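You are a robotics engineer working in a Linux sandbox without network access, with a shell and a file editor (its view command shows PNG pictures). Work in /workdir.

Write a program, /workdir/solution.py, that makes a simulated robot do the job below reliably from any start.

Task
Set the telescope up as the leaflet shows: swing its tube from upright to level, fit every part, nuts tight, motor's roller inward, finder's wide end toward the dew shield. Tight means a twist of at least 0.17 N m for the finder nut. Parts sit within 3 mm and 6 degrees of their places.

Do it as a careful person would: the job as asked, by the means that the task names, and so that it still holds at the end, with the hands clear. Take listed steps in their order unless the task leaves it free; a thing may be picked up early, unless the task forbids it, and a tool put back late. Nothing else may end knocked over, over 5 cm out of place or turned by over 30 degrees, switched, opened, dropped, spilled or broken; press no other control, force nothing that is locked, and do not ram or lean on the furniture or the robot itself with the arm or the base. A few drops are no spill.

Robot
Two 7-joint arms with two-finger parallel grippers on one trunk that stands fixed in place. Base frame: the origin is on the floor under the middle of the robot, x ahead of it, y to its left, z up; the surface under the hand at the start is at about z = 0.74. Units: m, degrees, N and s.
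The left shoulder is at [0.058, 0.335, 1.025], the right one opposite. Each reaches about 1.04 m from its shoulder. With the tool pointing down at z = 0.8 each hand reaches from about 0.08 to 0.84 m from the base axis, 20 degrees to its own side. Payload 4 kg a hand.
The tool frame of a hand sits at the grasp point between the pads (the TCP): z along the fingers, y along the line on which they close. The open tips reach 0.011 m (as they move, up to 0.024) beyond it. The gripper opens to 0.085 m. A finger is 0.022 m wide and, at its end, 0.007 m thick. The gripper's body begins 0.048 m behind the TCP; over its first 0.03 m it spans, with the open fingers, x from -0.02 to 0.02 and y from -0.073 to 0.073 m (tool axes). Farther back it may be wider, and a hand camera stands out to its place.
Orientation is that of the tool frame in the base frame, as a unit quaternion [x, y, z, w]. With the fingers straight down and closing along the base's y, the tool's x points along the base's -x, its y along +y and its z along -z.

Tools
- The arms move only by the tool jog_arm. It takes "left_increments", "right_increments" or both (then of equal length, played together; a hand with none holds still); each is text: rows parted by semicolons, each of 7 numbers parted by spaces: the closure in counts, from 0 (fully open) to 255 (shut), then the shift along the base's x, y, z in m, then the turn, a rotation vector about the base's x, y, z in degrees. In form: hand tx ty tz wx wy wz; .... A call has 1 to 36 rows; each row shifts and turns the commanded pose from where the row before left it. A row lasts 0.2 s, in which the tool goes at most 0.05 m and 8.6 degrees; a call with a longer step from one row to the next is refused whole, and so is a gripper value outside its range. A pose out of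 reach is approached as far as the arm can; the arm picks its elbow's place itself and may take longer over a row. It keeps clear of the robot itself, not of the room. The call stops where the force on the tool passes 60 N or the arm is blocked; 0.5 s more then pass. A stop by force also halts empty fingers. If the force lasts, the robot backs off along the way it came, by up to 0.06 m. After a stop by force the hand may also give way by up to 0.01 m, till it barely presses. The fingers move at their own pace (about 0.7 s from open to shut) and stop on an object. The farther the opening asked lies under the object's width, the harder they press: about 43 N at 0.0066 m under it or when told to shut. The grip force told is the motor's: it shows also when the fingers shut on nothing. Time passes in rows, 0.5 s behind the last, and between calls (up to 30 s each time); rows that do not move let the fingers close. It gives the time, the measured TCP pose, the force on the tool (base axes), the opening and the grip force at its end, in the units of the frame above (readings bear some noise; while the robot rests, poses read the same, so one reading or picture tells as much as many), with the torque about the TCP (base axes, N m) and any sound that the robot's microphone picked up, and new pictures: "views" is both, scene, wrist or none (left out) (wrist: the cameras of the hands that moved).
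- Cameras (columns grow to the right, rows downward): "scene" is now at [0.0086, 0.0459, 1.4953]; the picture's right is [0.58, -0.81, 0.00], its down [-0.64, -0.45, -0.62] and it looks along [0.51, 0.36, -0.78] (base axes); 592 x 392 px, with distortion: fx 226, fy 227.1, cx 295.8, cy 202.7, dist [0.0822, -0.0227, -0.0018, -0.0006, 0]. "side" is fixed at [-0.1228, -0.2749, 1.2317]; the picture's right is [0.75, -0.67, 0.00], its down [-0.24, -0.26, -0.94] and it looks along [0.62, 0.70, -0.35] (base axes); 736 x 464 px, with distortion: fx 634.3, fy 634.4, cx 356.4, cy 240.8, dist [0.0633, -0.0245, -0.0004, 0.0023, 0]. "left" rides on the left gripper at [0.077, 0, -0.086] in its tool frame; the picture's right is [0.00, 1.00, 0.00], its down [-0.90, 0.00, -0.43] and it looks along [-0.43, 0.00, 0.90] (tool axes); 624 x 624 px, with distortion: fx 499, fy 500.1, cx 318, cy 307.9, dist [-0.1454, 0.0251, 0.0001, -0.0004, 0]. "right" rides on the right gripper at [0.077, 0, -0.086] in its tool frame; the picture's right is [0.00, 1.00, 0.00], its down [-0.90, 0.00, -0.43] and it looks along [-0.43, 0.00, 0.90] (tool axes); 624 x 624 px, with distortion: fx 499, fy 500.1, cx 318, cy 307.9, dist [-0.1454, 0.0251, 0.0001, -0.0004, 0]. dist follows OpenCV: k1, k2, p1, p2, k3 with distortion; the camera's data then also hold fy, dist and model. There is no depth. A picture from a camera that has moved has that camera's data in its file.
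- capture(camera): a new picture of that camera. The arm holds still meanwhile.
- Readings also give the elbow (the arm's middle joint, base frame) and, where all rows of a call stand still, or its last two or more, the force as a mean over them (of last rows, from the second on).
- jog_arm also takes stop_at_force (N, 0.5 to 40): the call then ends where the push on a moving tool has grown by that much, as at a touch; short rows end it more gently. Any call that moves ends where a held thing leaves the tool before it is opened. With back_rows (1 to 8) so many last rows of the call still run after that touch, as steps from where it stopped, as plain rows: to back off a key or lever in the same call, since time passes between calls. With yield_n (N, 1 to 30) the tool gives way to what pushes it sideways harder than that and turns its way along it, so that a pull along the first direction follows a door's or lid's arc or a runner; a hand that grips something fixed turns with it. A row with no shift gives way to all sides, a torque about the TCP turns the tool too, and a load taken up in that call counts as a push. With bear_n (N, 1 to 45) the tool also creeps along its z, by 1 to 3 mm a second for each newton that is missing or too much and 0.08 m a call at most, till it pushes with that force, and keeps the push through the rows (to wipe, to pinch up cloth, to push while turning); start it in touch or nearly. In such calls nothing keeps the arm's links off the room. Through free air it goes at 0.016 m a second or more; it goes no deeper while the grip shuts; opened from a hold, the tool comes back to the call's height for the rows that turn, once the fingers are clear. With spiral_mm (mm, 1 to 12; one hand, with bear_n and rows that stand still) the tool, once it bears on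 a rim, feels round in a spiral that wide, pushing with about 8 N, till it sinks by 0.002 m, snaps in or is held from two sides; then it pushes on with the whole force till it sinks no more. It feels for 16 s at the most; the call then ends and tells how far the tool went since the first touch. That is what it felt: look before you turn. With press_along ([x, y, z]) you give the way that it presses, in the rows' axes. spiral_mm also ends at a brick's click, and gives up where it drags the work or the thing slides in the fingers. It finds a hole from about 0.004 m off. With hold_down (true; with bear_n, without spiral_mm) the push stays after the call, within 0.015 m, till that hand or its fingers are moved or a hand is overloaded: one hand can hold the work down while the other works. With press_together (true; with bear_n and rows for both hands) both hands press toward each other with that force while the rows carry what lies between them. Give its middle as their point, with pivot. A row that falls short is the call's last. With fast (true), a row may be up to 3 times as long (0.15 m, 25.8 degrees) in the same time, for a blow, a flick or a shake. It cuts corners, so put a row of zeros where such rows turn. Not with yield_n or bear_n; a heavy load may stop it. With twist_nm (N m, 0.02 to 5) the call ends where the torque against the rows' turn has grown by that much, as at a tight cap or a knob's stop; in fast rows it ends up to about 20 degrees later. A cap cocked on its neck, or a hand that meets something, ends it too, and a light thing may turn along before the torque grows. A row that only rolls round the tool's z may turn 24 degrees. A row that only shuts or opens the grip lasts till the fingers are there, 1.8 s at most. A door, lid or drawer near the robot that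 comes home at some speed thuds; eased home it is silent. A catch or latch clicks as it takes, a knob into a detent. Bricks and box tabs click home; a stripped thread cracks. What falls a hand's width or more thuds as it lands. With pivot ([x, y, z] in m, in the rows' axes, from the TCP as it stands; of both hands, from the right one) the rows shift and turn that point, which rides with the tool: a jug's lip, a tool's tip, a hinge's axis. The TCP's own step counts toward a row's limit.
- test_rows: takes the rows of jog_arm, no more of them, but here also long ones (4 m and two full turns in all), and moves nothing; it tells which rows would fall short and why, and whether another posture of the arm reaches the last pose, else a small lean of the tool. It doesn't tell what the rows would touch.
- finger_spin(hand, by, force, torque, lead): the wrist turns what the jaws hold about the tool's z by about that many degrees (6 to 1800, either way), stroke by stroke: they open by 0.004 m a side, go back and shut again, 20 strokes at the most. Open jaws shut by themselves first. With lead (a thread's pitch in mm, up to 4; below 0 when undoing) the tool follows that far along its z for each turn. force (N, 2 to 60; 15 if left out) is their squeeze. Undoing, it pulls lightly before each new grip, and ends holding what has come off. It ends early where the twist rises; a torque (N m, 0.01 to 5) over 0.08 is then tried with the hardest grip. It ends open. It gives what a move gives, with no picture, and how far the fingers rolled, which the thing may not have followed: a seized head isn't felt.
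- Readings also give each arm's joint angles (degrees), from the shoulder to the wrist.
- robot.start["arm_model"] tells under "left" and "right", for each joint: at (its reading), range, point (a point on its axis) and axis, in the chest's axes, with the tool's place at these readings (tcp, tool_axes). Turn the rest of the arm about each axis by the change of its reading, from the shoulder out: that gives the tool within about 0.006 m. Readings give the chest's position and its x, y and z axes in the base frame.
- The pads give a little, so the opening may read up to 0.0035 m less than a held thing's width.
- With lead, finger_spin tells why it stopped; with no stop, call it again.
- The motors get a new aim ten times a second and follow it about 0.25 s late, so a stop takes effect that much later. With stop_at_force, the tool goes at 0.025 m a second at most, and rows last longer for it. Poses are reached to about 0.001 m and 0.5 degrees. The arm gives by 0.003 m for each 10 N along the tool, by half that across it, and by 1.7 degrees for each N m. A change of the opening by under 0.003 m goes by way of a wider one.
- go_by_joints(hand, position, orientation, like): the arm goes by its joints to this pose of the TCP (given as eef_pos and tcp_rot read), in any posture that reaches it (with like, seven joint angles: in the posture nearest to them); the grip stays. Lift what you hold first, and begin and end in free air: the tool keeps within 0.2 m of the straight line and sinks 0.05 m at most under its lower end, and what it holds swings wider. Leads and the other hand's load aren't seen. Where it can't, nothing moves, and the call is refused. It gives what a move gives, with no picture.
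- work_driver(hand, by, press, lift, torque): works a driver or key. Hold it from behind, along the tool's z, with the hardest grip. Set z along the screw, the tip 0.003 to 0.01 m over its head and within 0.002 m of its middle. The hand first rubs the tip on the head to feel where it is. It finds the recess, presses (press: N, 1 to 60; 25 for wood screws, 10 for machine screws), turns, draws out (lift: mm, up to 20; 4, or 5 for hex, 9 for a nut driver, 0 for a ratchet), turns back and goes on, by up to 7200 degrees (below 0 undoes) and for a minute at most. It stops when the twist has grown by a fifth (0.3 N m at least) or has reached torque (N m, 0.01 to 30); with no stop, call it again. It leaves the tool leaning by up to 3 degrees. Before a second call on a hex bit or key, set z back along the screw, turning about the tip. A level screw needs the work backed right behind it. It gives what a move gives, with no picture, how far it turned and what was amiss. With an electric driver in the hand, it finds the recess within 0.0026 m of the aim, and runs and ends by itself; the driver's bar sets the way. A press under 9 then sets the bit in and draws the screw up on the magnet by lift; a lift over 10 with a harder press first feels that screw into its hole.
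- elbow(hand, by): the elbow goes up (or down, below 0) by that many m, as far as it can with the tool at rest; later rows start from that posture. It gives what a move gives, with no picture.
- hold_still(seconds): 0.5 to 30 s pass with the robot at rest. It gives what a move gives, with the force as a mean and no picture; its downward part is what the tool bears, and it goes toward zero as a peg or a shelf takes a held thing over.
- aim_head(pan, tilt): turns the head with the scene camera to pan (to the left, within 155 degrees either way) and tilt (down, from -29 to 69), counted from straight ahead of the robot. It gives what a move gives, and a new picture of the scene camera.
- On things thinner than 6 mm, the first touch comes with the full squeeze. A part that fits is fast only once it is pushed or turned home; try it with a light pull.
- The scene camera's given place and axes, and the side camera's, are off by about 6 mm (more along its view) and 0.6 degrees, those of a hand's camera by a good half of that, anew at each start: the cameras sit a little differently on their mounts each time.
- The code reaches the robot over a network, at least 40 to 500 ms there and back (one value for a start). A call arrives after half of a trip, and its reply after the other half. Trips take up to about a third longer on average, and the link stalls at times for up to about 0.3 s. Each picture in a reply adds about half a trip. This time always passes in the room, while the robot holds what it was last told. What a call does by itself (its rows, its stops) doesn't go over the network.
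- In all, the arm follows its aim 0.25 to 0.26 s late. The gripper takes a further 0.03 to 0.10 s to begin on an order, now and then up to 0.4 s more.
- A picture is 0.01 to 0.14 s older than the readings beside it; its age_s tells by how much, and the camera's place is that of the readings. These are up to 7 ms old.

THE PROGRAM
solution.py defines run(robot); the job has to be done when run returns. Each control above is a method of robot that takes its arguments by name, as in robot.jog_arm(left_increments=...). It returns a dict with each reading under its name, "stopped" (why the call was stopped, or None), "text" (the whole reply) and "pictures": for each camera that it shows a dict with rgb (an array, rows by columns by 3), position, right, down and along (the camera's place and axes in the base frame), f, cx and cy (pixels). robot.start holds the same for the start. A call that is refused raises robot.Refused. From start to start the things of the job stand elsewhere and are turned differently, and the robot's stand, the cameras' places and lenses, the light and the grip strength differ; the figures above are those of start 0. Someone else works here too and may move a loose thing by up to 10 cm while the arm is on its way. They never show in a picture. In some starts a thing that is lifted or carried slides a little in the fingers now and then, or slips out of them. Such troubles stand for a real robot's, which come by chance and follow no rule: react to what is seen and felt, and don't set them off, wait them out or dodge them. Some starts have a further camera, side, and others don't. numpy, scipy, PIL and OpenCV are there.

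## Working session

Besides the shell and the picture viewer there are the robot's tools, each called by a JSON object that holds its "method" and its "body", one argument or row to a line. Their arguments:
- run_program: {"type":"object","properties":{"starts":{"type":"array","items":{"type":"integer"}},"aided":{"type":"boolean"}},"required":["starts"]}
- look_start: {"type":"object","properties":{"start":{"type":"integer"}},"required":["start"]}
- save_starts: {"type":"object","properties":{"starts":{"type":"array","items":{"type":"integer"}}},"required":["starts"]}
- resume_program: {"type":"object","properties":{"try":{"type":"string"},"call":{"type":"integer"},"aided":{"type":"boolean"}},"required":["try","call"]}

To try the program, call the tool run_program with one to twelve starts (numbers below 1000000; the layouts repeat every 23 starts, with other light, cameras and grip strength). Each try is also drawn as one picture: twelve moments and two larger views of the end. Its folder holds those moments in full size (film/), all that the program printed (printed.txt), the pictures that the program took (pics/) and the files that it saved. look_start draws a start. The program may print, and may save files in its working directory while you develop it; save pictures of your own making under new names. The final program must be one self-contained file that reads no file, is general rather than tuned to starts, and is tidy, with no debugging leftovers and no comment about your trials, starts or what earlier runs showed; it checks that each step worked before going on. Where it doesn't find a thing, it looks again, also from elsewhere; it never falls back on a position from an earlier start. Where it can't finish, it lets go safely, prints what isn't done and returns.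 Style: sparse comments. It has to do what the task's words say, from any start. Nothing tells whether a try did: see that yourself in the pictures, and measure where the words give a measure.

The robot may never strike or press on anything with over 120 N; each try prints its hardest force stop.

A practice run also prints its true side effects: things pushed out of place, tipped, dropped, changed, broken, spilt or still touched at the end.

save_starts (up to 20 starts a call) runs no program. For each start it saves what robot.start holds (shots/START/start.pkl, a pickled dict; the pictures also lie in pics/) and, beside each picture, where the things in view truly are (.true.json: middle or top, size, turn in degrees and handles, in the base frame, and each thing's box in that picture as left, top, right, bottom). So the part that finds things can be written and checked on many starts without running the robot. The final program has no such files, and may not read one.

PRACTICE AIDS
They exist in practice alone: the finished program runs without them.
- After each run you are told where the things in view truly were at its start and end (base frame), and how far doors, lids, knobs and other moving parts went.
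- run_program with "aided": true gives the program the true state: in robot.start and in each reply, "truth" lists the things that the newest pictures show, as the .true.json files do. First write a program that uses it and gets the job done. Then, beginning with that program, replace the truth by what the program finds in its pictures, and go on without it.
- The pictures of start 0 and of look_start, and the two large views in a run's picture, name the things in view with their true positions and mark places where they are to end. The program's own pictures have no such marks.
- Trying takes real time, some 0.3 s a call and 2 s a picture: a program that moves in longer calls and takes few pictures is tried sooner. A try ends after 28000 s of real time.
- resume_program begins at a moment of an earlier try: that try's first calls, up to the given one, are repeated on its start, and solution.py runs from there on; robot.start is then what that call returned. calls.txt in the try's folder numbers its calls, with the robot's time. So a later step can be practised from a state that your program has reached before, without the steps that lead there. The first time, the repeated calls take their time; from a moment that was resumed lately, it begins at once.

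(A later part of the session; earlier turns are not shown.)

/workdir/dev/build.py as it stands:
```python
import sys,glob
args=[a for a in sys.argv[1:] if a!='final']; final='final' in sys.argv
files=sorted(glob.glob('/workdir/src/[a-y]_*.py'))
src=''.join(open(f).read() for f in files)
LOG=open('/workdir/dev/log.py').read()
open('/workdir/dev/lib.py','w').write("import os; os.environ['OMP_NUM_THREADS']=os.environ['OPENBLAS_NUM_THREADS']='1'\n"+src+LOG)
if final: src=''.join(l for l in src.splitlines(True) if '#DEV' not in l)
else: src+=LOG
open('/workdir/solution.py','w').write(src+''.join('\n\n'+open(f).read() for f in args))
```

```bash
cd /workdir && cat src/f_scene.py src/k_robot.py && cat dev/log.py dev/lg.sh
```

```text
# ---------------------------------------------------------------- the parts and the scene

def turns_about(axis, count):
    return [frame(turn(axis, 360 * i / count)) for i in range(count)]


class Grip:
    """A place of the tool in a part's frame, with the finger tips some mm past the spot and their middle aside from it."""

    def __init__(self, spot, across, toward, width, cost=0.0, past=8, aside=0):
        self.width, self.cost = width * MM, cost
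        self.pose = (frame(np.column_stack([np.cross(across, toward), across, toward]), np.array(spot) * MM)
                     @ shift(aside, 0, past - finger_tip(self.width) / MM))


def grips(spots, across, width, cost=0.0, flips=(1,), toward=-Z, most=60, past=8, asides=(0,)):
    """Grips at the spots, the best first, pitched about the closing line by up to `most` degrees."""
    return [Grip(spot, flip * across, turn(across, pitch) @ toward, width, cost + 0.3 * rank + min((pitch / 30) ** 2, 4), past, aside)
            for rank, spot in enumerate(spots) for flip in flips for pitch in range(-most, most + 1, 12) for aside in asides]


def heights(*zs):
    return [(0, 0, z) for z in zs]


class Part:
    """turns: what leaves it the same; rests: the ways it can lie; entry: how deep it goes into its seat, in mm."""

    def __init__(self, name, shape, paint, turns, rests, grips, on_tube, seat, entry, way=-Z, twins=(np.eye(4),)):
        self.name, self.shape, self.paint, self.turns, self.rests, self.twins = name, shape, paint, turns, rests, twins
        self.grips, self.on_tube, self.seat, self.entry, self.way = grips, on_tube, seat, entry * MM, way
        self.rise = 7 * MM * (shape is NUT)
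        self.pose, self.failed = None, []
        self.lost = self.handled = self.spun = self.fitted = False

    @property
    def middle(self):
        return apply(self.pose, self.shape.middle)

    def same_pose(self, A, B, distance, degrees):
        centre = frame(None, self.shape.middle)
        return any(close(A @ T @ centre, B @ centre, distance, degrees) for T in self.turns)

    def sits_at(self, T, goal, distance):
        axis = X if self.shape is DEW_SHIELD else Z
        return (angle_between(T[:3, :3] @ axis, goal[:3, :3] @ axis) < 5
                and self.same_pose(T, goal, distance, 10 if len(self.turns) > 2 else 5))


def make_parts():
    """The parts in the leaflet's order."""
    once, twice, round_z, both = turns_about(Z, 1), turns_about(Z, 2), turns_about(Z, 24), (1, -1)
    up, on_end, on_side, over = np.eye(3), turn(Y, 90), turn(X, 90), turn(X, 180)

    def lens(name, shape, height, width, on_tube, seat):
        holds = grips(heights(height - 16, height - 11), Y, width) + grips(heights(height - 26), Y, width, 1, most=180)
        return Part(name, shape, shape.paints[1], round_z, [up, on_end, over], holds, on_tube, seat, 22.5)

    def nut(side):
        holds = (grips(heights(10.5, 12.5), Y, 25) + grips(heights(9.3), Y, 25, 1, most=180, past=3)
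                 + grips(heights(10.5), Y, 25, 2, past=4, asides=(-7, 7))
                 + grips(heights(7.5), Y, 25, 2, toward=Z, most=48, past=2, asides=(-7, 7)))
        return Part('finder nut', NUT, 'brass', round_z, [up, on_end, over], holds, True, shift(0, side * STUD, RAIL + 6), 12.3)

    rolled = [grip for roll, past in ((25, 8), (45, 5), (58, 3), (76, 8)) for R in (turn(X, roll), turn(X, -roll))
              for grip in grips([(-24, 0, 32)], R @ Y, 20.4, 1 + roll / 30, both, R @ -Z, 48, past)]
    return [
        Part('keypad', KEYPAD, 'white', twice, [up, on_end, on_side, over],
             [Grip((x, 0, 19.5), flip * Y, turn(Y, pitch) @ -Z, 40, 0.2 * rank) for flip in both
              for rank, (x, pitch) in enumerate(((24, 18), (26, 15), (28, 12), (28, 9)))]
             + grips([(0, 0, 17), (24, 0, 19.5)], Y, 40, 1, both)
             + grips([(22, 0, 10)], Y, 40, 3, both, most=180, past=1) + grips(heights(10), X, 70, 3, most=180, past=1)
             + grips([(24, 0, 5)], Y, 40, 3, both, Z, past=3),
             False, shift(*KEYPAD_TRAY, PLATE), 6.5),
        Part('battery pack', BATTERY, 'yellow', twice, [up, on_side, on_end, over],
             grips([(0, 0, 24), (14, 0, 24)], Y, 34, 0, both) + grips(heights(24), X, 58, 1)
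             + grips(heights(17), X, 58, 2, most=180) + grips([(12, 0, 17)], Y, 34, 2, both, most=180),
             False, shift(*BATTERY_TRAY, PLATE), 8.7, twins=turns_about(X, 4)),
        lens('blue eyepiece', eyepiece(58, 'blue'), 58, 36, False, shift(*BLUE_CUP, 20)),
        lens('green eyepiece', eyepiece(52, 'green'), 52, 36, False, shift(*GREEN_CUP, 20)),
        Part('roller motor', MOTOR, 'black', once, [up, turn(Y, -90)],
             grips(heights(27, 33), Y, 42, 0, both) + grips(heights(40), X, 38, 2, both, most=24)
             + grips(heights(21), Y, 42, 2, both, most=180),
             False, shift(*MOTOR_TRAY, MOTOR_FLOOR), 7.6, twins=turns_about(X, 4)),
        Part('dew shield', DEW_SHIELD, 'black', turns_about(X, 24), [up, on_end],
             grips([(0, 0, -4)], Y, 58.6, 0, both) + grips([(0, 0, 0)], Y, 58.6, 1, most=180, past=4),
             True, shift(0, FLANGE - 30, 0) @ frame(turn(Z, 90)), FLANGE - CELL_END, Y, twice),
        Part('counterweight', COUNTERWEIGHT, 'steel', round_z, [up, on_end],
             grips(heights(13, 16), Y, 32) + grips(heights(11), Y, 32, 1, most=180, past=3),
             True, shift(0, PEG, PEG_FOOT), 28, twins=turns_about(X, 2)),
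        Part('finder bracket', BRACKET, 'orange', twice, [up, on_side, turn(X, 145), over],
             grips(heights(19, 23), Y, 17) + grips(heights(19, 23), X, 27, 0.5) + grips(heights(19), X, 27, 2, most=180, past=3)
             + grips([(0, 0, 3), (30, 0, 3)], Y, 24, 3, both, Z, 36, 6),
             True, shift(0, 0, RAIL) @ frame(turn(Z, 90)), 18.1),
        nut(-1), nut(1),
        Part('finder scope', FINDER, 'white', once, [up, turn(X, 76), turn(X, -76)],
             grips([(0, 0, 32), (-24, 0, 32)], Y, 20.4, 0, both) + rolled,
             True, shift(0, 0, RAIL + SOCKET_FLOOR) @ frame(turn(Z, -90)), 11.3),
        lens('barlow lens', BARLOW, 60, 39.4, True, shift(0, DIAGONAL, 22.2)),
        lens('red eyepiece', eyepiece(66, 'red'), 66, 36, True, shift(0, DIAGONAL, 60.2))]


def tube_pose(stand, swing):
    return stand @ shift(*PIVOT) @ frame(turn(X, swing - 90))


class Scene:
    """What is known of where things are. swing is the tube's angle from upright, in degrees."""

    def __init__(self):
        self.stand = self.ground = self.leaflet = None
        self.swing = 0.0
        self.parts = make_parts()

    @property
    def tube(self):
        return tube_pose(self.stand, self.swing)

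    def seat(self, part):
        return (self.tube if part.on_tube else self.stand) @ part.seat

    def way_in(self, part):
        return (self.tube if part.on_tube else self.stand)[:3, :3] @ part.way

    def move_stand(self, stand, swing):
        old = (self.stand, self.tube) if self.stand is not None else None
        self.stand, self.swing = stand, swing
        if self.ground is None:
            self.ground = stand
        for part in self.parts:
            if part.fitted:
                part.pose = (self.stand, self.tube)[part.on_tube] @ inv(old[part.on_tube]) @ part.pose

    def floor(self, P):
        """The height of the table, the board or the stand's plate under the points."""
        board, plate = np.abs(apply(inv(self.ground @ shift(-45, 0, 0)), P)), np.abs(apply(inv(self.stand), P))
        return self.ground[2, 3] + MM * (BOARD_TOP * ((board[:, 0] < 0.16) & (board[:, 1] < 0.36)) - BOARD_TOP
                                         + PLATE * ((plate[:, 0] < 0.09) & (plate[:, 1] < 0.16)))

    def slope_near(self, point, reach):
        """The way down over an edge within this reach of the point, or None."""
        ways = np.array([T[:3, 0] for T in turns_about(Z, 16)])
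        heights = self.floor(point + (reach + 4 * MM) * ways)
        return unit((heights.mean() - heights) @ ways) if np.ptp(heights) > MM else None

    def laid(self, shape, R, point):
        """The shape turned by R and let down with its middle over the point."""
        T = frame(R, point - R @ shape.middle)
        P = apply(T, shape.points)
        sunk = self.floor(P) - P[:, 2]
        lift = min(sunk.max(), np.percentile(sunk[P[:, 2] < P[:, 2].min() + 3 * MM], 50) + 4 * MM)
        return moved(T, lift * Z)

    def fixtures(self):
        if self.stand is None:
            return []
        return [(STAND, self.stand), (TUBE, self.tube)] + [(LEAFLET, self.leaflet)] * (self.leaflet is not None)

    def things(self, without=None):
        return self.fixtures() + [(p.shape, p.pose) for p in self.parts if p.pose is not None and p is not without]

    def looks(self, views, without=None, table_only=False):
        return [Look(view, self.things(without) + [(SURROUNDINGS, self.ground)] * table_only) for view in views]

    def obstacles(self, without=None):
        room = [(BOARD, self.ground), (ROOM, self.ground)] if self.ground is not None else []
        return self.things(without) + room + [(TRUNK, np.eye(4)), (SHOULDER, np.eye(4))]


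# ---------------------------------------------------------------- moving and looking

class Mover:
    def __init__(self, robot):
        self.arm, self.scene = Arm(robot), Scene()
        self.kinematics = self.arm.kinematics
        self.held = None

    def body(self, width=None):
        load = self.held and (self.held.part.shape, self.held.pose)
        return Body(self.kinematics, self.arm.width if width is None else width, load)

    def make_room(self):
        """Raises both hands and swings the right arm out of the way."""
        reading = self.arm.reading
        left, right = np.array(reading['left_eef_pos']), np.array(reading['right_eef_pos'])
        self.arm.call('jog_arm', **{f'{side}_increments': ';'.join([f'0 0 0 {max(0, 1.19 - p[2]) / 8:.5f} 0 0 0'] * 8)
                                    for side, p in (('left', left), ('right', right))})
        out = right - self.kinematics.shoulder * [1, -1, 1]
        step = (-25 - np.degrees(np.arctan2(out[1], out[0]))) / 20
        path = np.array([turn(Z, step * i) @ out for i in range(21)])
        rows = [f'0 {dx:.5f} {dy:.5f} 0 0 0 {step:.3f}' for dx, dy, _ in np.diff(path, axis=0)]
        if self.arm.call('jog_arm', right_increments=';'.join(rows)):
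            raise Trouble('the right arm could not be moved aside')

    def path_to(self, q):
        clutter = [(CLUTTER, shift(550, 400, 1070) if self.scene.ground is None else self.scene.ground)]
        obstacles = self.scene.obstacles(self.held and self.held.part)
        # A load is kept over the table.
        toll = lambda P: 10 * np.maximum(0, -0.15 - apply(inv(self.scene.ground), P)[:, 0]) if self.held else 0 * P[:, 0]
        paths = (route(self.body(), self.arm.joints, q, obstacles, clutter, toll, *effort)
                 for effort in ((0.028, 0), (0.022, 50), (0.012, 90)))
        return next(filter(None, paths), None)

    def travel(self, T, q, path=None):
        """Goes through free air to the pose T, in the posture q."""
        path = path or self.path_to(q)
        if path is None:
            raise Trouble('there is no free way')
        poses = self.kinematics.chain(np.array([posture for posture, _ in path]))[2]
        for (posture, straight), pose in zip(path, [*poses[:-1], T]):
            stopped = self.arm.follow([pose], pace=0.025) if straight else self.arm.swing_to(pose, posture)
            self.check_load()
            if stopped or not close(pose, self.arm.tool, 0.01, 3):
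                raise Trouble(f'the arm did not get through: {stopped}')
            if np.abs(self.arm.joints - posture).max() > 0.4: log('drift', np.degrees(posture), np.degrees(self.arm.joints - posture))  #DEV

    def check_load(self):
        if self.held and self.arm.width < self.held.width - 6 * MM:
            part, opening, self.held = self.held.part, self.held.width + 0.010, None
            self.arm.set_grip(closure(opening))
            part.pose, part.lost = self.scene.laid(part.shape, np.eye(3), self.arm.tool[:3, 3]), True
            raise Dropped(f'the {part.name} slipped out of the fingers')

    def move(self, poses, **options):
        stopped = self.feel(poses, **options)
        if stopped:
            raise Trouble(f'the arm was stopped: {stopped}')

    def feel(self, poses, **options):
        """Like move, but returns why it was stopped."""
        stopped = self.arm.follow(poses, **options)
        self.check_load()
        return stopped

    def look_at(self, target, distance, toward=Z, without=None):
        """Takes a picture of the target from the best place within reach; None if there is none."""
        obstacles, blockers, body = self.scene.obstacles(self.held and self.held.part), self.scene.things(without), self.body(None if self.held else 0.085)
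        places = sorted(viewpoints(self.arm.camera, self.kinematics.shoulder, target, distance, toward), key=lambda c: c[0])
        ranked = []
        for cost, T in places:
            if ranked and cost > min(c for c, _, _ in ranked) + 0.6:
                break
            eye = (T @ self.arm.camera)[:3, 3]
            ray = unit(target - eye)[None]
            if any(shape.cast(pose, eye, ray)[0][0] < np.linalg.norm(target - eye) - 0.03 for shape, pose in blockers):
                continue
            for q in self.kinematics.postures(T)[:1]:
                if body.gap(T, obstacles, q) > 0.028:
                    ranked.append((cost + self.kinematics.strain(q) + 0.15 * np.abs(q - self.arm.joints).max(), T, q))
        for _, T, q in sorted(ranked, key=lambda c: c[0])[:4]:
            path = self.path_to(q)
            if path:
                self.travel(T, q, path)
                if not self.held and self.arm.grip:
                    self.arm.set_grip(0)
                return self.arm.view()
        return None


import time as _time, io as _io
LOGS = []; CLOCK = [None]
def _fmt(a):
    if isinstance(a, np.ndarray): return '[' + ' '.join(f'{v:.1f}' for v in a.ravel()) + ']'
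    if isinstance(a, (float, np.floating)): return f'{a:.3g}'
    return str(a).replace('(left hand): the force on the tool changed by as much as was asked; the commanded pose now lies on the row\'s line, as far along as the tool got','F')
def log(*args, level=1):
    t = CLOCK[0].reading.get('time_s', 0) if CLOCK[0] else 0
    line = f'{t:5.0f} ' + '  ' * level + ' '.join(_fmt(a) for a in args)
    LOGS.append(line)
    try:
        with open('log.txt', 'a') as f: f.write(line + '\n')
    except Exception: pass
    if level == 0: print(line)
def mmdeg(x): return np.r_[x[:3] * 1000, np.degrees(x[3:])]
def said(arm): return ' | '.join(l for l in arm.reading['text'].splitlines() if not l.startswith(('left_', 'right_', 'time', 'chest', 'head', 'truth')))[:500]
import pickle as _pickle
JOB = [None]; STATES = {}
def dump(tag):
    j = JOB[0]
    if j is None: return
    s = j.scene
    STATES[tag] = dict(stand=s.stand, ground=s.ground, leaflet=s.leaflet, swing=s.swing, parts=[(p.pose, p.fitted, p.handled, list(p.failed)) for p in s.parts],
        held=j.held and (s.parts.index(j.held.part), j.held.pose, j.held.width), joints=j.arm.joints, tool=j.arm.tool, width=j.arm.width, mount=j.arm.mount.pose, woods=list(j.arm.mount.woods), camera=j.arm.camera, time=j.arm.reading.get('time_s'))
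    try:
        with open('states.pkl', 'wb') as f: _pickle.dump(STATES, f)
    except Exception: pass
#!/bin/bash
# usage: lg.sh folder pattern
grep -E "$2" /workdir/runs/$1/log.txt | sed 's/support //; s/  */ /g; s/; the commanded pose is now the measured one//' | cut -c1-${3:-260}
```

```bash
cd /workdir && ls runs | tail -12; ls runs/020_start25; cat runs/020_start25/printed.txt | tail -8; python3 dev/build.py; cat dev/ed.py; sed -n 1,200p dev/lay.py | head -70
```

```text
016_start39
017_start39
018_start16
018_start2
019_start16
019_start2
020_start23
020_start24
020_start25
020_start26
020_start33
020_start40
calls.txt
film
film.png
log.txt
pics
printed.txt
solution.py
states.pkl
Stopped: the blue eyepiece was not found.
Not done: blue eyepiece, green eyepiece.
def sub(f,*pairs):
    f='/workdir/src/'+f; s=open(f).read()
    for a,b in pairs:
        assert a in s,(f,a)
        s=s.replace(a,b)
    open(f,'w').write(s)
"""layouts from truth"""
import json,glob,pickle,sys
sys.path.insert(0,'/workdir/dev')
from lib import *
def truth(s):
    T={}
    for f in sorted(glob.glob(f'/workdir/shots/{s%23}/pics/*.true.json')):
        for t in json.load(open(f))['things']: T[(t['name'],tuple(t['centre']))]=t
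    return list(T.values())
def start(s): return pickle.load(open(f'/workdir/shots/{s}/start.pkl','rb'))
def stand_of(T):
    for t in T:
        if t['name']=='telescope tube': return frame(None,np.array(t['pivot'])-[0.04,0,0.2])
        if t['name']=='telescope stand': return frame(None,[*t['centre'][:2],0.749])
def part_pose(p,t):
    yaw=t['yaw']+(90 if p.name in('keypad','battery pack','roller motor') else 0)
    R=turn(Z,yaw)
    if p.name=='dew shield': R=turn(Z,90)
    elif t['tilt']>60: R=R@p.rests[1]
    return frame(R,np.array(t['centre'])-R@p.shape.middle)
def fill(scene,T):
    scene.stand=scene.ground=stand_of(T); scene.leaflet=scene.stand@shift(268,343,-9)
    T=list(T)
    for p in scene.parts:
        t=next((t for t in T if t['name']==p.name),None)
        if t: T.remove(t); p.pose=part_pose(p,t); p.truth=t
def lines(v,items,scale=1.5,rot=False,im=None,col=(0,255,0),step=0.004):
    if im is None: im=cv2.resize((255*np.clip(v.rgb[...,::-1]/255.*1.2,0,1)**0.85).astype('uint8'),None,fx=scale,fy=scale,interpolation=cv2.INTER_CUBIC)
    for sh,T in items:
        P=apply(T,sh.edges(apply(inv(T),v.eye),step)[0]); P=P[v.sees(P,[(sh,T)])]
        P=P[(apply(inv(v.pose),P)[:,2]>0.03)]
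        for u in v.project(P): cv2.circle(im,tuple(np.round(((u+0.5)*scale-0.5)*16).astype(int)),9,col,-1,cv2.LINE_AA,4)
    return cv2.rotate(im,cv2.ROTATE_180) if rot else im
def show(ims,cols=None,out='/tmp/a.png'):
    cols=cols or len(ims); rows=[]
    for i in range(0,len(ims),cols):
        r=ims[i:i+cols]; H=max(x.shape[0] for x in r)
        rows.append(np.hstack([cv2.copyMakeBorder(x,0,H-x.shape[0],0,4,0) for x in r]))
    W=max(r.shape[1] for r in rows)
    cv2.imwrite(out,np.vstack([cv2.copyMakeBorder(r,0,4,0,W-r.shape[1],0) for r in rows]))
NOM=frame(Rotation.from_matrix(np.array([[0,1,0],[-0.9022,0,-0.4313],[-0.4313,0,0.9022]]).T).as_matrix(),[0.077,0,-0.0864])
def load_view(png,mount,width=0.085):
    p=json.load(open(png[:-4]+'.json')); p['rgb']=cv2.imread(png)[...,::-1]
    v=View(p,mount)
    if 'left' in png.split('/')[-1]:
        v.tool=v.given@inv(NOM); v.fingers=[(hand_shape(width),v.tool)]
    v.name=png
    return v
def run_views(folder,mount):
    return [load_view(f,mount) for f in sorted(glob.glob(folder+'/pics/*_left.png'))]
def log_views(folder,mount):
    import re
    W=[float(l.split()[-1]) for l in open(folder+'/log.txt') if re.search(r'\bpic \d+ w',l)]
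    F=sorted(glob.glob(folder+'/pics/*_left.png'))
    F=F[len(F)-len(W):] if len(F)>len(W) else F
    return [None]+[load_view(f,mount,w) for f,w in zip(F,W)]
def restore(folder,tag):
    """job as it was at a dump; with an int tag also job.view"""
    import re
    folder='/workdir/runs/'+folder; S=pickle.load(open(folder+'/states.pkl','rb')); d=S[tag]
    class R: pass
    r=R(); r.start=start(int(folder.split('start')[1])%23); job=Job(r); s=job.scene
    s.stand,s.ground,s.leaflet,s.swing=d['stand'],d['ground'],d['leaflet'],d['swing']
    for p,x in zip(s.parts,d['parts']): p.pose,p.fitted,p.handled,p.failed=x
    job.held=d['held'] and Held(s.parts[d['held'][0]],*d['held'][1:])
    a=job.arm; a.mount.pose=d['mount']; a.mount.woods=d['woods']; a.camera=d['camera']
    a.reading.update({'left_joint angles':np.degrees(d['joints']),'left_eef_pos':d['tool'][:3,3],'left_tcp_rot':Rotation.from_matrix(d['tool'][:3,:3]).as_quat(),'left_width':d['width']}); a.aim=a.tool
    F=sorted(glob.glob(folder+'/pics/*_left.png')); F=F[len(F)-max(k for k in S if isinstance(k,int)):]
    def pic(n):
        v=load_view(F[n-1],a.mount,S[n]['width']); v.tool=v.given@inv(a.camera); v.fingers=[(hand_shape(S[n]['width']),v.tool)]; return v
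```

{"method": "run_program", "body": {
  "starts": [27,28,29,30,31,32]
}}

```text
start 27: the program ran to its end; ended at 1628 s after 511 calls; force stops 0; side effects: none; picture: runs/021_start27/film.png
truly, at the start (base frame, m): roller motor middle [0.272, 0.502, 0.77], turned 53.0 degrees; battery pack middle [0.291, 0.741, 0.766], turned 61.0 degrees; keypad middle [0.271, 0.61, 0.76], turned 44.0 degrees; blue eyepiece middle [0.62, 0.163, 0.769], turned 52.0 degrees; green eyepiece middle [0.3, 0.111, 0.775], turned -109.0 degrees; red eyepiece middle [0.346, 0.001, 0.773], turned 128.0 degrees; barlow lens middle [0.65, 0.299, 0.77], turned 36.0 degrees; counterweight middle [0.255, 0.209, 0.76], turned 159.0 degrees; dew shield middle [0.52, 0.675, 0.781], turned -5.0 degrees; finder bracket middle [0.499, 0.167, 0.764], turned -4.0 degrees; finder scope middle [0.424, 0.717, 0.772], turned -32.0 degrees; finder nut middle [0.294, 0.414, 0.756], turned 137.0 degrees; finder nut middle [0.306, 0.274, 0.756], turned 118.0 degrees; telescope tube middle [0.488, 0.412, 0.956], turned to -0.0 degrees (shut 0.0, open 90.0); telescope stand middle [0.45, 0.41, 0.857], turned -90.0 degrees; telescope leaflet middle [0.709, 0.667, 0.873], turned -87.0 degrees
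truly, at the end (base frame, m): roller motor middle [0.419, 0.463, 0.949], turned -90.0 degrees; battery pack middle [0.402, 0.537, 0.784], turned 90.0 degrees; keypad middle [0.402, 0.404, 0.778], turned 90.0 degrees; blue eyepiece middle [0.402, 0.34, 0.798], turned -23.0 degrees; green eyepiece middle [0.402, 0.282, 0.795], turned 38.0 degrees; red eyepiece middle [0.49, 0.557, 1.039], turned 124.0 degrees; barlow lens middle [0.49, 0.556, 0.998], turned -129.0 degrees; counterweight middle [0.49, 0.316, 0.991], turned 130.0 degrees; dew shield middle [0.49, 0.256, 0.952], turned -89.0 degrees; finder bracket middle [0.491, 0.411, 0.994], turned 90.0 degrees; finder scope middle [0.491, 0.416, 1.02], turned -90.0 degrees; finder nut middle [0.49, 0.459, 0.991], turned 176.0 degrees; finder nut middle [0.49, 0.363, 0.994], turned -35.0 degrees; telescope tube middle [0.488, 0.403, 0.951], turned to 88.4 degrees (shut 0.0, open 90.0)
truly, parts that move: telescope tube turns from 0 (shut) to 90 (open) degrees: -0 at the start, -0 to 90 on the way, 88.4 at the end
Trying again: the green eyepiece slipped out of the fingers.
Trying again: the red eyepiece slipped out of the fingers.
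The telescope is set up.

start 28: the program ran to its end; ended at 1300 s after 486 calls; force stops 0; side effects: none; picture: runs/021_start28/film.png
truly, at the start (base frame, m): roller motor middle [0.318, 0.788, 0.77], turned 22.0 degrees; battery pack middle [0.394, 0.79, 0.766], turned -107.0 degrees; keypad middle [0.3, 0.61, 0.76], turned -121.0 degrees; blue eyepiece middle [0.597, 0.151, 0.778], turned 72.0 degrees; green eyepiece middle [0.343, 0.216, 0.775], turned -97.0 degrees; red eyepiece middle [0.307, 0.477, 0.782], turned -175.0 degrees; barlow lens middle [0.496, 0.286, 0.779], turned 116.0 degrees; counterweight middle [0.33, 0.136, 0.756], turned 148.0 degrees; dew shield middle [0.57, 0.775, 0.781], turned -3.0 degrees; finder bracket middle [0.33, 0.363, 0.764], turned 1.0 degrees; finder scope middle [0.457, 0.904, 0.763], turned 75.0 degrees; finder nut middle [0.401, 0.263, 0.756], turned 61.0 degrees; finder nut middle [0.493, 0.154, 0.756], turned -114.0 degrees; telescope tube middle [0.538, 0.512, 0.956], turned to -0.0 degrees (shut 0.0, open 90.0); telescope stand middle [0.5, 0.51, 0.857], turned -90.0 degrees; telescope board middle [0.455, 0.51, 0.75], turned -90.0 degrees
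truly, at the end (base frame, m): roller motor middle [0.469, 0.563, 0.949], turned -90.0 degrees; battery pack middle [0.453, 0.638, 0.784], turned 90.0 degrees; keypad middle [0.451, 0.505, 0.778], turned -90.0 degrees; blue eyepiece middle [0.452, 0.44, 0.798], turned -108.0 degrees; green eyepiece middle [0.452, 0.382, 0.795], turned -82.0 degrees; red eyepiece middle [0.541, 0.655, 1.042], turned 26.0 degrees; barlow lens middle [0.541, 0.655, 1.001], turned 161.0 degrees; counterweight middle [0.54, 0.415, 0.989], turned -64.0 degrees; dew shield middle [0.54, 0.356, 0.949], turned -84.0 degrees; finder bracket middle [0.54, 0.51, 0.994], turned -90.0 degrees; finder scope middle [0.54, 0.515, 1.02], turned -90.0 degrees; finder nut middle [0.54, 0.462, 0.993], turned 98.0 degrees; finder nut middle [0.54, 0.558, 0.992], turned -47.0 degrees; telescope tube middle [0.538, 0.503, 0.951], turned to 89.6 degrees (shut 0.0, open 90.0)
truly, parts that move: telescope tube turns from 0 (shut) to 90 (open) degrees: -0 at the start, -0 to 90 on the way, 89.6 at the end
Trying again: the fingers did not get round the roller motor.
Trying again: the red eyepiece slipped out of the fingers.
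The telescope is set up.

start 29: the program ran to its end; ended at 1463 s after 458 calls; force stops 0; side effects: none; picture: runs/021_start29/film.png
truly, at the start (base frame, m): roller motor middle [0.645, 0.645, 0.761], turned -109.0 degrees; battery pack middle [0.26, 0.786, 0.766], turned 101.0 degrees; keypad middle [0.251, 0.647, 0.76], turned -58.0 degrees; blue eyepiece middle [0.597, 0.468, 0.769], turned -78.0 degrees; green eyepiece middle [0.458, 0.209, 0.775], turned 168.0 degrees; red eyepiece middle [0.264, 0.22, 0.782], turned -71.0 degrees; barlow lens middle [0.426, 0.363, 0.779], turned 98.0 degrees; counterweight middle [0.339, 0.282, 0.76], turned -58.0 degrees; dew shield middle [0.52, 0.825, 0.781], turned 2.0 degrees; finder bracket middle [0.309, 0.44, 0.764], turned 78.0 degrees; finder scope middle [0.359, 0.85, 0.772], turned -157.0 degrees; finder nut middle [0.322, 0.191, 0.751], turned -19.0 degrees; finder nut middle [0.609, 0.217, 0.747], turned 47.0 degrees; telescope tube middle [0.488, 0.562, 0.956], turned to -0.0 degrees (shut 0.0, open 90.0); yellow lead middle [0.563, 0.102, 0.743]; red lead middle [0.563, -0.023, 0.743]
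truly, at the end (base frame, m): roller motor middle [0.419, 0.612, 0.949], turned -90.0 degrees; battery pack middle [0.403, 0.688, 0.784], turned 90.0 degrees; keypad middle [0.401, 0.554, 0.778], turned 90.0 degrees; blue eyepiece middle [0.402, 0.491, 0.798], turned -168.0 degrees; green eyepiece middle [0.402, 0.432, 0.795], turned 108.0 degrees; red eyepiece middle [0.491, 0.706, 1.043], turned -145.0 degrees; barlow lens middle [0.49, 0.706, 1.002], turned 37.0 degrees; counterweight middle [0.49, 0.465, 0.988], turned 152.0 degrees; dew shield middle [0.49, 0.406, 0.948], turned -81.0 degrees; finder bracket middle [0.491, 0.56, 0.994], turned -90.0 degrees; finder scope middle [0.49, 0.564, 1.02], turned -90.0 degrees; finder nut middle [0.49, 0.608, 0.992], turned 0.0 degrees; finder nut middle [0.49, 0.512, 0.993], turned -138.0 degrees; telescope tube middle [0.487, 0.553, 0.951], turned to 89.8 degrees (shut 0.0, open 90.0)
truly, parts that move: telescope tube turns from 0 (shut) to 90 (open) degrees: -0 at the start, -0 to 90 on the way, 89.8 at the end
The telescope is set up.

start 30: the program ran to its end; ended at 1307 s after 451 calls; force stops 0; side effects: none; picture: runs/021_start30/film.png
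truly, at the start (base frame, m): roller motor middle [0.291, 0.744, 0.77], turned -80.0 degrees; battery pack middle [0.248, 0.941, 0.766], turned -1.0 degrees; keypad middle [0.299, 0.614, 0.76], turned 0.0 degrees; blue eyepiece middle [0.426, 0.376, 0.778], turned 21.0 degrees; green eyepiece middle [0.303, 0.324, 0.775], turned 17.0 degrees; red eyepiece middle [0.63, 0.429, 0.773], turned -19.0 degrees; barlow lens middle [0.378, 0.236, 0.76], turned -1.0 degrees; counterweight middle [0.284, 0.487, 0.76], turned 59.0 degrees; dew shield middle [0.52, 0.925, 0.781], turned -1.0 degrees; finder bracket middle [0.227, 0.753, 0.755], turned -89.0 degrees; finder scope middle [0.48, 1.076, 0.763], turned -125.0 degrees; finder nut middle [0.331, 0.375, 0.756], turned -163.0 degrees; finder nut middle [0.633, 0.615, 0.747], turned -110.0 degrees; telescope tube middle [0.487, 0.662, 0.956], turned to -0.0 degrees (shut 0.0, open 90.0); telescope stand middle [0.45, 0.66, 0.857], turned -90.0 degrees; telescope board middle [0.405, 0.66, 0.75], turned -90.0 degrees
truly, at the end (base frame, m): roller motor middle [0.419, 0.713, 0.949], turned -90.0 degrees; battery pack middle [0.402, 0.788, 0.784], turned 90.0 degrees; keypad middle [0.402, 0.654, 0.778], turned 90.0 degrees; blue eyepiece middle [0.402, 0.59, 0.798], turned -83.0 degrees; green eyepiece middle [0.402, 0.532, 0.795], turned -28.0 degrees; red eyepiece middle [0.49, 0.805, 1.042], turned 26.0 degrees; barlow lens middle [0.49, 0.805, 1.001], turned 148.0 degrees; counterweight middle [0.489, 0.565, 0.988], turned -92.0 degrees; dew shield middle [0.49, 0.506, 0.949], turned -1.0 degrees; finder bracket middle [0.489, 0.66, 0.994], turned 90.0 degrees; finder scope middle [0.49, 0.664, 1.02], turned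 -90.0 degrees; finder nut middle [0.49, 0.612, 0.993], turned 40.0 degrees; finder nut middle [0.49, 0.708, 0.992], turned -90.0 degrees; telescope tube middle [0.487, 0.653, 0.951], turned to 89.8 degrees (shut 0.0, open 90.0)
truly, parts that move: telescope tube turns from 0 (shut) to 90 (open) degrees: -0 at the start, -0 to 90 on the way, 89.8 at the end
The telescope is set up.

start 31: the program ran to its end; ended at 1643 s after 606 calls; force stops 0; side effects: none; picture: runs/021_start31/film.png
truly, at the start (base frame, m): roller motor middle [0.37, 0.817, 0.761], turned 16.0 degrees; battery pack middle [0.3, 0.722, 0.766], turned -34.0 degrees; keypad middle [0.312, 0.584, 0.76], turned -77.0 degrees; blue eyepiece middle [0.679, 0.303, 0.758], turned 86.0 degrees; green eyepiece middle [0.658, 0.067, 0.759], turned 98.0 degrees; red eyepiece middle [0.517, 0.012, 0.773], turned 34.0 degrees; barlow lens middle [0.349, 0.068, 0.779], turned -16.0 degrees; counterweight middle [0.357, 0.173, 0.76], turned -29.0 degrees; dew shield middle [0.57, 0.675, 0.781], turned -1.0 degrees; finder bracket middle [0.324, 0.386, 0.764], turned 175.0 degrees; finder scope middle [0.594, 0.814, 0.763], turned -79.0 degrees; finder nut middle [0.285, 0.112, 0.749], turned 32.0 degrees; finder nut middle [0.299, 0.336, 0.756], turned -53.0 degrees; telescope tube middle [0.538, 0.412, 0.956], turned to -0.0 degrees (shut 0.0, open 90.0); telescope stand middle [0.5, 0.41, 0.857], turned -90.0 degrees; telescope board middle [0.455, 0.41, 0.75], turned -90.0 degrees
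truly, at the end (base frame, m): roller motor middle [0.468, 0.463, 0.949], turned -90.0 degrees; battery pack middle [0.452, 0.538, 0.784], turned -90.0 degrees; keypad middle [0.453, 0.403, 0.778], turned 90.0 degrees; blue eyepiece middle [0.452, 0.34, 0.798], turned -57.0 degrees; green eyepiece middle [0.452, 0.282, 0.795], turned -64.0 degrees; red eyepiece middle [0.541, 0.555, 1.043], turned -120.0 degrees; barlow lens middle [0.54, 0.555, 1.002], turned 179.0 degrees; counterweight middle [0.54, 0.315, 0.988], turned -20.0 degrees; dew shield middle [0.54, 0.256, 0.948], turned -80.0 degrees; finder bracket middle [0.541, 0.41, 0.994], turned -90.0 degrees; finder scope middle [0.54, 0.414, 1.02], turned -90.0 degrees; finder nut middle [0.54, 0.458, 0.992], turned -69.0 degrees; finder nut middle [0.54, 0.362, 0.993], turned 136.0 degrees; telescope tube middle [0.538, 0.403, 0.951], turned to 89.9 degrees (shut 0.0, open 90.0)
truly, parts that move: telescope tube turns from 0 (shut) to 90 (open) degrees: -0 at the start, -0 to 90 on the way, 89.9 at the end
Trying again: the green eyepiece slipped out of the fingers.
Trying again: the counterweight slipped out of the fingers.
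Trying again: the counterweight slipped out of the fingers.
Trying again: the counterweight slipped out of the fingers.
The telescope is set up.

start 32: the program ran to its end; ended at 1588 s after 572 calls; force stops 0; side effects: none; picture: runs/021_start32/film.png
truly, at the start (base frame, m): roller motor middle [0.396, 0.655, 0.77], turned 104.0 degrees; battery pack middle [0.507, 0.786, 0.763], turned -16.0 degrees; keypad middle [0.31, 0.588, 0.76], turned -111.0 degrees; blue eyepiece middle [0.302, 0.204, 0.778], turned 123.0 degrees; green eyepiece middle [0.301, 0.076, 0.775], turned 80.0 degrees; red eyepiece middle [0.336, 0.279, 0.782], turned -26.0 degrees; barlow lens middle [0.676, 0.189, 0.77], turned 122.0 degrees; counterweight middle [0.417, 0.042, 0.757], turned -114.0 degrees; dew shield middle [0.57, 0.675, 0.781], turned -4.0 degrees; finder bracket middle [0.345, 0.38, 0.764], turned -90.0 degrees; finder scope middle [0.392, 0.835, 0.763], turned -180.0 degrees; finder nut middle [0.664, 0.314, 0.747], turned 135.0 degrees; finder nut middle [0.505, 0.103, 0.756], turned -53.0 degrees; telescope tube middle [0.537, 0.412, 0.956], turned to -0.0 degrees (shut 0.0, open 90.0); telescope stand middle [0.5, 0.41, 0.857], turned -90.0 degrees; yellow lead middle [0.613, -0.048, 0.743]
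truly, at the end (base frame, m): roller motor middle [0.468, 0.462, 0.949], turned -90.0 degrees; battery pack middle [0.451, 0.538, 0.784], turned -90.0 degrees; keypad middle [0.452, 0.404, 0.778], turned 90.0 degrees; blue eyepiece middle [0.452, 0.34, 0.798], turned 62.0 degrees; green eyepiece middle [0.452, 0.283, 0.795], turned 80.0 degrees; red eyepiece middle [0.336, 0.279, 0.782], turned -26.0 degrees; barlow lens middle [1.076, 0.1, 0.76], turned 170.0 degrees; counterweight middle [0.54, 0.315, 0.988], turned -45.0 degrees; dew shield middle [0.54, 0.256, 0.948], turned 11.0 degrees; finder bracket middle [0.539, 0.411, 0.994], turned 90.0 degrees; finder scope middle [0.54, 0.415, 1.02], turned -90.0 degrees; finder nut middle [0.54, 0.362, 0.992], turned -97.0 degrees; finder nut middle [0.54, 0.458, 0.992], turned -122.0 degrees; telescope tube middle [0.537, 0.403, 0.951], turned to 90.0 degrees (shut 0.0, open 90.0)
truly, parts that move: telescope tube turns from 0 (shut) to 90 (open) degrees: -0 at the start, -0 to 90 on the way, 90 at the end
Trying again: the roller motor slipped out of the fingers.
Trying again: the counterweight slipped out of the fingers.
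Trying again: the counterweight slipped out of the fingers.
Trying again: the fingers did not get round the finder nut.
Trying again: the barlow lens slipped out of the fingers.
Stopped: the barlow lens was not found.
Not done: barlow lens, red eyepiece.
```

```bash
cd /workdir; dev/lg.sh 021_start32 'barlow|TROUBLE|seek|STOP' 200 | tail -40; grep -n "" runs/021_start32/calls.txt | sed -n '500,530p' | cut -c1-220
```

```text
 69 found barlow lens [676.0 187.7 769.6] 0.212 0.608 0.683
 414 TROUBLE the roller motor slipped out of the fingers
 425 seek roller motor [-98.6 246.0 0.0] [399.5 655.8 769.7] 0.758 0.799
 555 TROUBLE the counterweight slipped out of the fingers
 561 seek counterweight [-26.6 -157.0 0.0] [494.7 183.0 765.3] 0.839 0.667
 653 TROUBLE the counterweight slipped out of the fingers
 659 seek counterweight [-25.1 -286.2 0.0] [430.9 143.8 765.4] 0.826 0.738
 1052 TROUBLE the fingers did not get round the finder nut
 1057 seek finder nut [5.2 -307.2 0.0] [540.6 190.3 756.5] 0.703 0.783
 1389 take barlow lens grip 0 way 0.000117 lean 0.212 q [12.9 51.7 0.0 55.5 -0.0 72.6 2.1]
 1414 TROUBLE the barlow lens slipped out of the fingers
 1418 seek barlow lens [43.1 143.8 0.0]
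 1424 seek barlow lens [40.0 110.0 20.0]
 1432 seek barlow lens [130.0 100.0 0.0]
 1438 seek barlow lens [130.0 30.0 0.0]
 1446 seek barlow lens [-110.0 110.0 0.0]
 1459 seek barlow lens [-30.0 0.0 20.0]
 1471 seek barlow lens [130.0 360.0 0.0]
 1477 seek barlow lens [-110.0 330.0 0.0]
 1489 seek barlow lens [40.0 -110.0 20.0]
 1501 seek barlow lens [130.0 -100.0 0.0]
 1505 seek barlow lens [-110.0 -110.0 0.0] [247.0 240.6 759.8] 0.487 0.508
 1517 examine barlow lens 2
 1528 seek barlow lens [0.0 480.0 0.0]
 1533 seek barlow lens [300.0 -100.0 0.0]
 1538 seek barlow lens [130.0 -330.0 0.0]
 1542 seek barlow lens [-110.0 -340.0 0.0]
 1551 seek barlow lens [280.0 -400.0 0.0]
 1558 seek barlow lens [0.0 -520.0 0.0]
 1565 seek barlow lens [-30.0 -50.0 50.0]
 1576 seek barlow lens [-20.0 50.0 90.0]
 1576 STOPPED Traceback (most recent call last):
 self.seek(part)
 File "solution.py", line 1633, in seek
<run_path>.Lost: the barlow lens was not found
500:500 1407.3 s jog_arm
501:501 1407.4 s capture
502:502 1412.4 s go_by_joints
503:503 1413.6 s jog_arm
504:504 1416.6 s go_by_joints
505:505 1417.8 s jog_arm
506:506 1417.9 s capture
507:507 1421.9 s go_by_joints
508:508 1424.5 s jog_arm
509:509 1424.6 s capture
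510:510 1427.6 s jog_arm
511:511 1430.6 s go_by_joints
512:512 1432.2 s jog_arm
513:513 1432.3 s capture
514:514 1435.3 s jog_arm
515:515 1437.8 s go_by_joints
516:516 1438.0 s capture
517:517 1442.5 s jog_arm
518:518 1445.1 s go_by_joints
519:519 1446.5 s jog_arm
520:520 1446.6 s capture
521:521 1450.9 s jog_arm
522:522 1457.5 s go_by_joints
523:523 1459.2 s jog_arm
524:524 1459.3 s capture
525:525 1463.2 s jog_arm
526:526 1471.0 s go_by_joints
527:527 1471.1 s capture
528:528 1475.1 s go_by_joints
529:529 1476.7 s jog_arm
530:530 1476.8 s capture
```

```bash
cd /workdir && dev/lg.sh 021_start27 '.' 170 | awk '$1>1150' | grep -v "pic " | head -90
```

```text
 1177 spin [-0.1 0.2 2.4] fingers rolled: 685.0 | strokes: 6
 1238 spin [0.3 -0.2 3.8] fingers rolled: 339.0 | strokes: 7
 1315 spin [-0.1 0.2 6.6] fingers rolled: 365.0 | strokes: 8
 1339 spin [0.3 0.8 5.8] fingers rolled: 136.0 | strokes: 3 | stopped: the twist at the wrist rose to the torque asked for
 1357 last spin [0.7 -0.4 8.6] fingers rolled: 31.0 | strokes: 1 | stopped: the grip shut on nothing
 1361 seated? finder nut [0.5 0.7 -0.7] 0.196 0.465 0.859
 1361 finder nut fitted
 1361 take finder scope grip 0 way 0.0172 lean 0.579 q [-46.7 38.3 0.0 83.0 -0.4 58.3 -100.7]
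 1375 confirm [-0.7 0.2 -0.5 0.5 0.8 0.1] 0.749 0.842
 1380 confirm [0.1 -0.6 -0.2 -0.4 -0.6 -0.0] 0.764 0.827
 1381 shut 20.1 of 20.4 force [-0.4 0.0 0.2]
 1384 hold [0.9 0.1 0.9 0.1 -0.1 -0.1] still 0.729 0.784 slid 0.747 0.785 
 1391 hold [-0.1 -0.0 -0.1 -0.0 -0.2 0.1] still 0.498 0.8 slid 0.504 0.8 
 1391 stand [0.5 0.1 0.0] swing 88.9 0.737
 1393 hold [0.0 0.0 -0.0 0.0 0.0 -0.1] still 0.601 0.819 slid 0.602 0.819 
 1393 stand [0.2 0.1 0.1] swing 88.4 0.715
 1395 steer [-0.8 -0.7 0.9]
 1396 steer [0.6 0.1 -0.8]
 1399 push 3.5 lacking -0.502 force [-0.7 0.4 0.3] off [-0.2 -0.2 -0.5 0.1 0.1 0.2]
 1403 seated? finder scope [0.9 0.2 -1.3] 0.277 0.756 0.877
 1403 finder scope fitted
 1403 take barlow lens grip 0 way 0.00512 lean 0.599 q [2.6 45.7 0.0 67.8 -0.5 66.1 -122.5]
 1409 confirm [-0.3 -0.9 -0.1 -0.6 -0.5 0.1] 0.627 0.737
 1414 confirm [-0.6 0.8 -0.1 0.5 0.3 0.0] 0.69 0.789
 1416 shut 39.2 of 39.4 force [-0.3 -0.6 -0.3]
 1418 hold [-0.8 0.0 0.3 -0.1 -0.0 0.0] still 0.804 0.762 slid 0.811 0.761 
 1432 hold [0.1 -0.0 0.0 0.0 0.2 -0.0] still 0.779 0.783 slid 0.779 0.783 
 1432 stand [0.8 -0.2 0.2] swing 88.3 0.682
 1434 hold [0.0 0.0 0.0 -0.0 0.1 0.0] still 0.771 0.784 slid 0.771 0.784 
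 1434 stand [0.3 -0.0 0.1] swing 88.3 0.686
 1436 steer [-0.3 0.7 -0.5]
 1437 steer [0.2 0.2 0.8]
 1441 push 3.5 lacking -0.716 force [-0.5 0.1 0.7] off [-0.7 -0.2 -0.7 0.2 0.0 -0.1]
 1445 seated? barlow lens [-0.4 0.1 -1.0] 0.126 0.69 0.8
 1445 barlow lens fitted
 1445 take red eyepiece grip 0 way 0.00191 lean 0.147 q [48.9 27.3 0.0 101.9 0.2 50.9 -94.0]
 1459 confirm [-1.1 0.0 -0.1 -0.6 0.6 0.0] 0.725 0.732
 1464 confirm [0.0 0.4 -0.1 -0.1 0.1 0.0] 0.701 0.667
 1466 shut 36.8 of 36 force [1.5 0.6 -0.2]
 1468 hold [1.1 0.1 1.0 -0.1 -0.5 -0.0] still 0.759 0.596 slid 0.753 0.597 
 1475 TROUBLE the red eyepiece slipped out of the fingers
 1483 seek red eyepiece [-98.3 -400.4 0.0] [428.0 -50.0 758.2] 0.648 0.677
 1486 lag jog_arm [2.1 1.7 0.7 -0.1 -0.0 -0.0] [42.0 -16.0 7.0 115.0 -4.0 56.0 14.0]
 1495 examine red eyepiece 2 [-0.4 -0.2 -0.7 -0.3 -0.5 -0.1] 89.9 0.702 0.7
 1495 take red eyepiece grip 5 way 0.0309 lean 5.87 q [45.0 45.9 0.0 73.1 -1.0 66.8 -9.1]
 1506 confirm [0.1 -0.2 -0.2 -0.4 -0.6 0.1] 0.666 0.704
 1511 confirm [0.1 0.1 1.0 0.0 0.0 0.1] 0.633 0.638
 1514 shut 37 of 36 force [0.0 0.4 -0.1]
 1516 hold [1.2 0.0 0.4 -0.0 0.4 -0.0] still 0.609 0.63 slid 0.619 0.632 
 1516 set down red eyepiece [420.8 -16.8 758.1] 90 lean 6.4
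 1526 hold [0.0 0.0 -0.1 -0.0 -0.3 -0.1] still 0.752 0.625 slid 0.753 0.625 
 1534 confirm [-4.8 0.2 -0.5 -0.6 -0.0 0.2] 0.68 0.715
 1534 take red eyepiece grip 4 way 1.06 lean 29.2 q [58.9 67.7 0.0 34.8 14.7 102.9 30.8]
 1542 confirm [-0.4 -0.8 0.0 0.3 0.0 0.0] 0.626 0.692
 1547 confirm [-0.2 0.3 -0.1 0.4 0.0 0.0] 0.312 0.68
 1549 shut 36.4 of 36 force [0.4 0.1 0.0]
 1551 hold [0.8 -0.7 0.4 0.2 0.1 0.3] still 0.435 0.594 slid 0.433 0.594 
 1562 hold [-0.0 0.1 0.0 -0.0 -0.0 -0.0] still 0.738 0.673 slid 0.738 0.674 
 1562 stand [-0.5 0.1 -0.2] swing 88.4 0.683
 1564 hold [0.0 -0.0 -0.0 0.0 -0.0 0.0] still 0.707 0.674 slid 0.706 0.675 
 1564 stand [-0.1 0.1 -0.1] swing 88.4 0.683
 1567 steer [-0.5 1.1 0.6]
 1568 steer [0.1 -0.1 -0.1]
 1571 push 3.5 lacking -0.0253 force [-0.7 0.5 1.4] off [-0.4 0.0 -0.0 0.1 0.2 0.2]
 1574 seated? red eyepiece [-0.6 1.2 0.4] 1.14 0.781 0.79
 1574 red eyepiece fitted
 1577 lag jog_arm [0.2 -1.8 2.4 -0.0 -0.1 -0.1] [-67.0 15.0 -0.0 94.0 -55.0 99.0 117.0]
 1582 drift [12.9 -27.4 0.0 130.4 6.4 42.1 74.3] [-47.3 -4.1 -20.2 -0.4 -35.2 6.3 43.1]
 1586 drift [-4.1 -35.8 -5.8 122.4 -6.3 57.9 90.2] [-28.8 -2.8 -5.6 -0.1 -18.6 6.7 26.5]
 1608 stand [-0.0 0.2 -0.1] swing 88.3 0.716
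 1608 inspect red eyepiece 1 0.417 0.65
 1608 inspect finder scope 1 0.454 0.81
 1608 inspect finder nut 2 0.406 0.813
 1608 inspect finder nut 2 0.42 0.821
 1608 inspect counterweight 0
 1608 seated? counterweight [0.0 0.0 0.0] 0.000115 0 0
 1622 stand [-0.2 0.3 -0.1] swing 88.7 0.742
 1622 seated? counterweight [-0.2 0.8 0.5] 0.193 0.412 0.824
 1622 inspect dew shield 2 0.423 0.801
 1622 inspect roller motor 2 0.526 0.785
 1622 inspect green eyepiece 3 0.304 0.766
 1622 inspect blue eyepiece 3 0.152 0.712
 1622 inspect battery pack 3 0.726 0.828
 1622 inspect keypad 4 0.589 0.877
```

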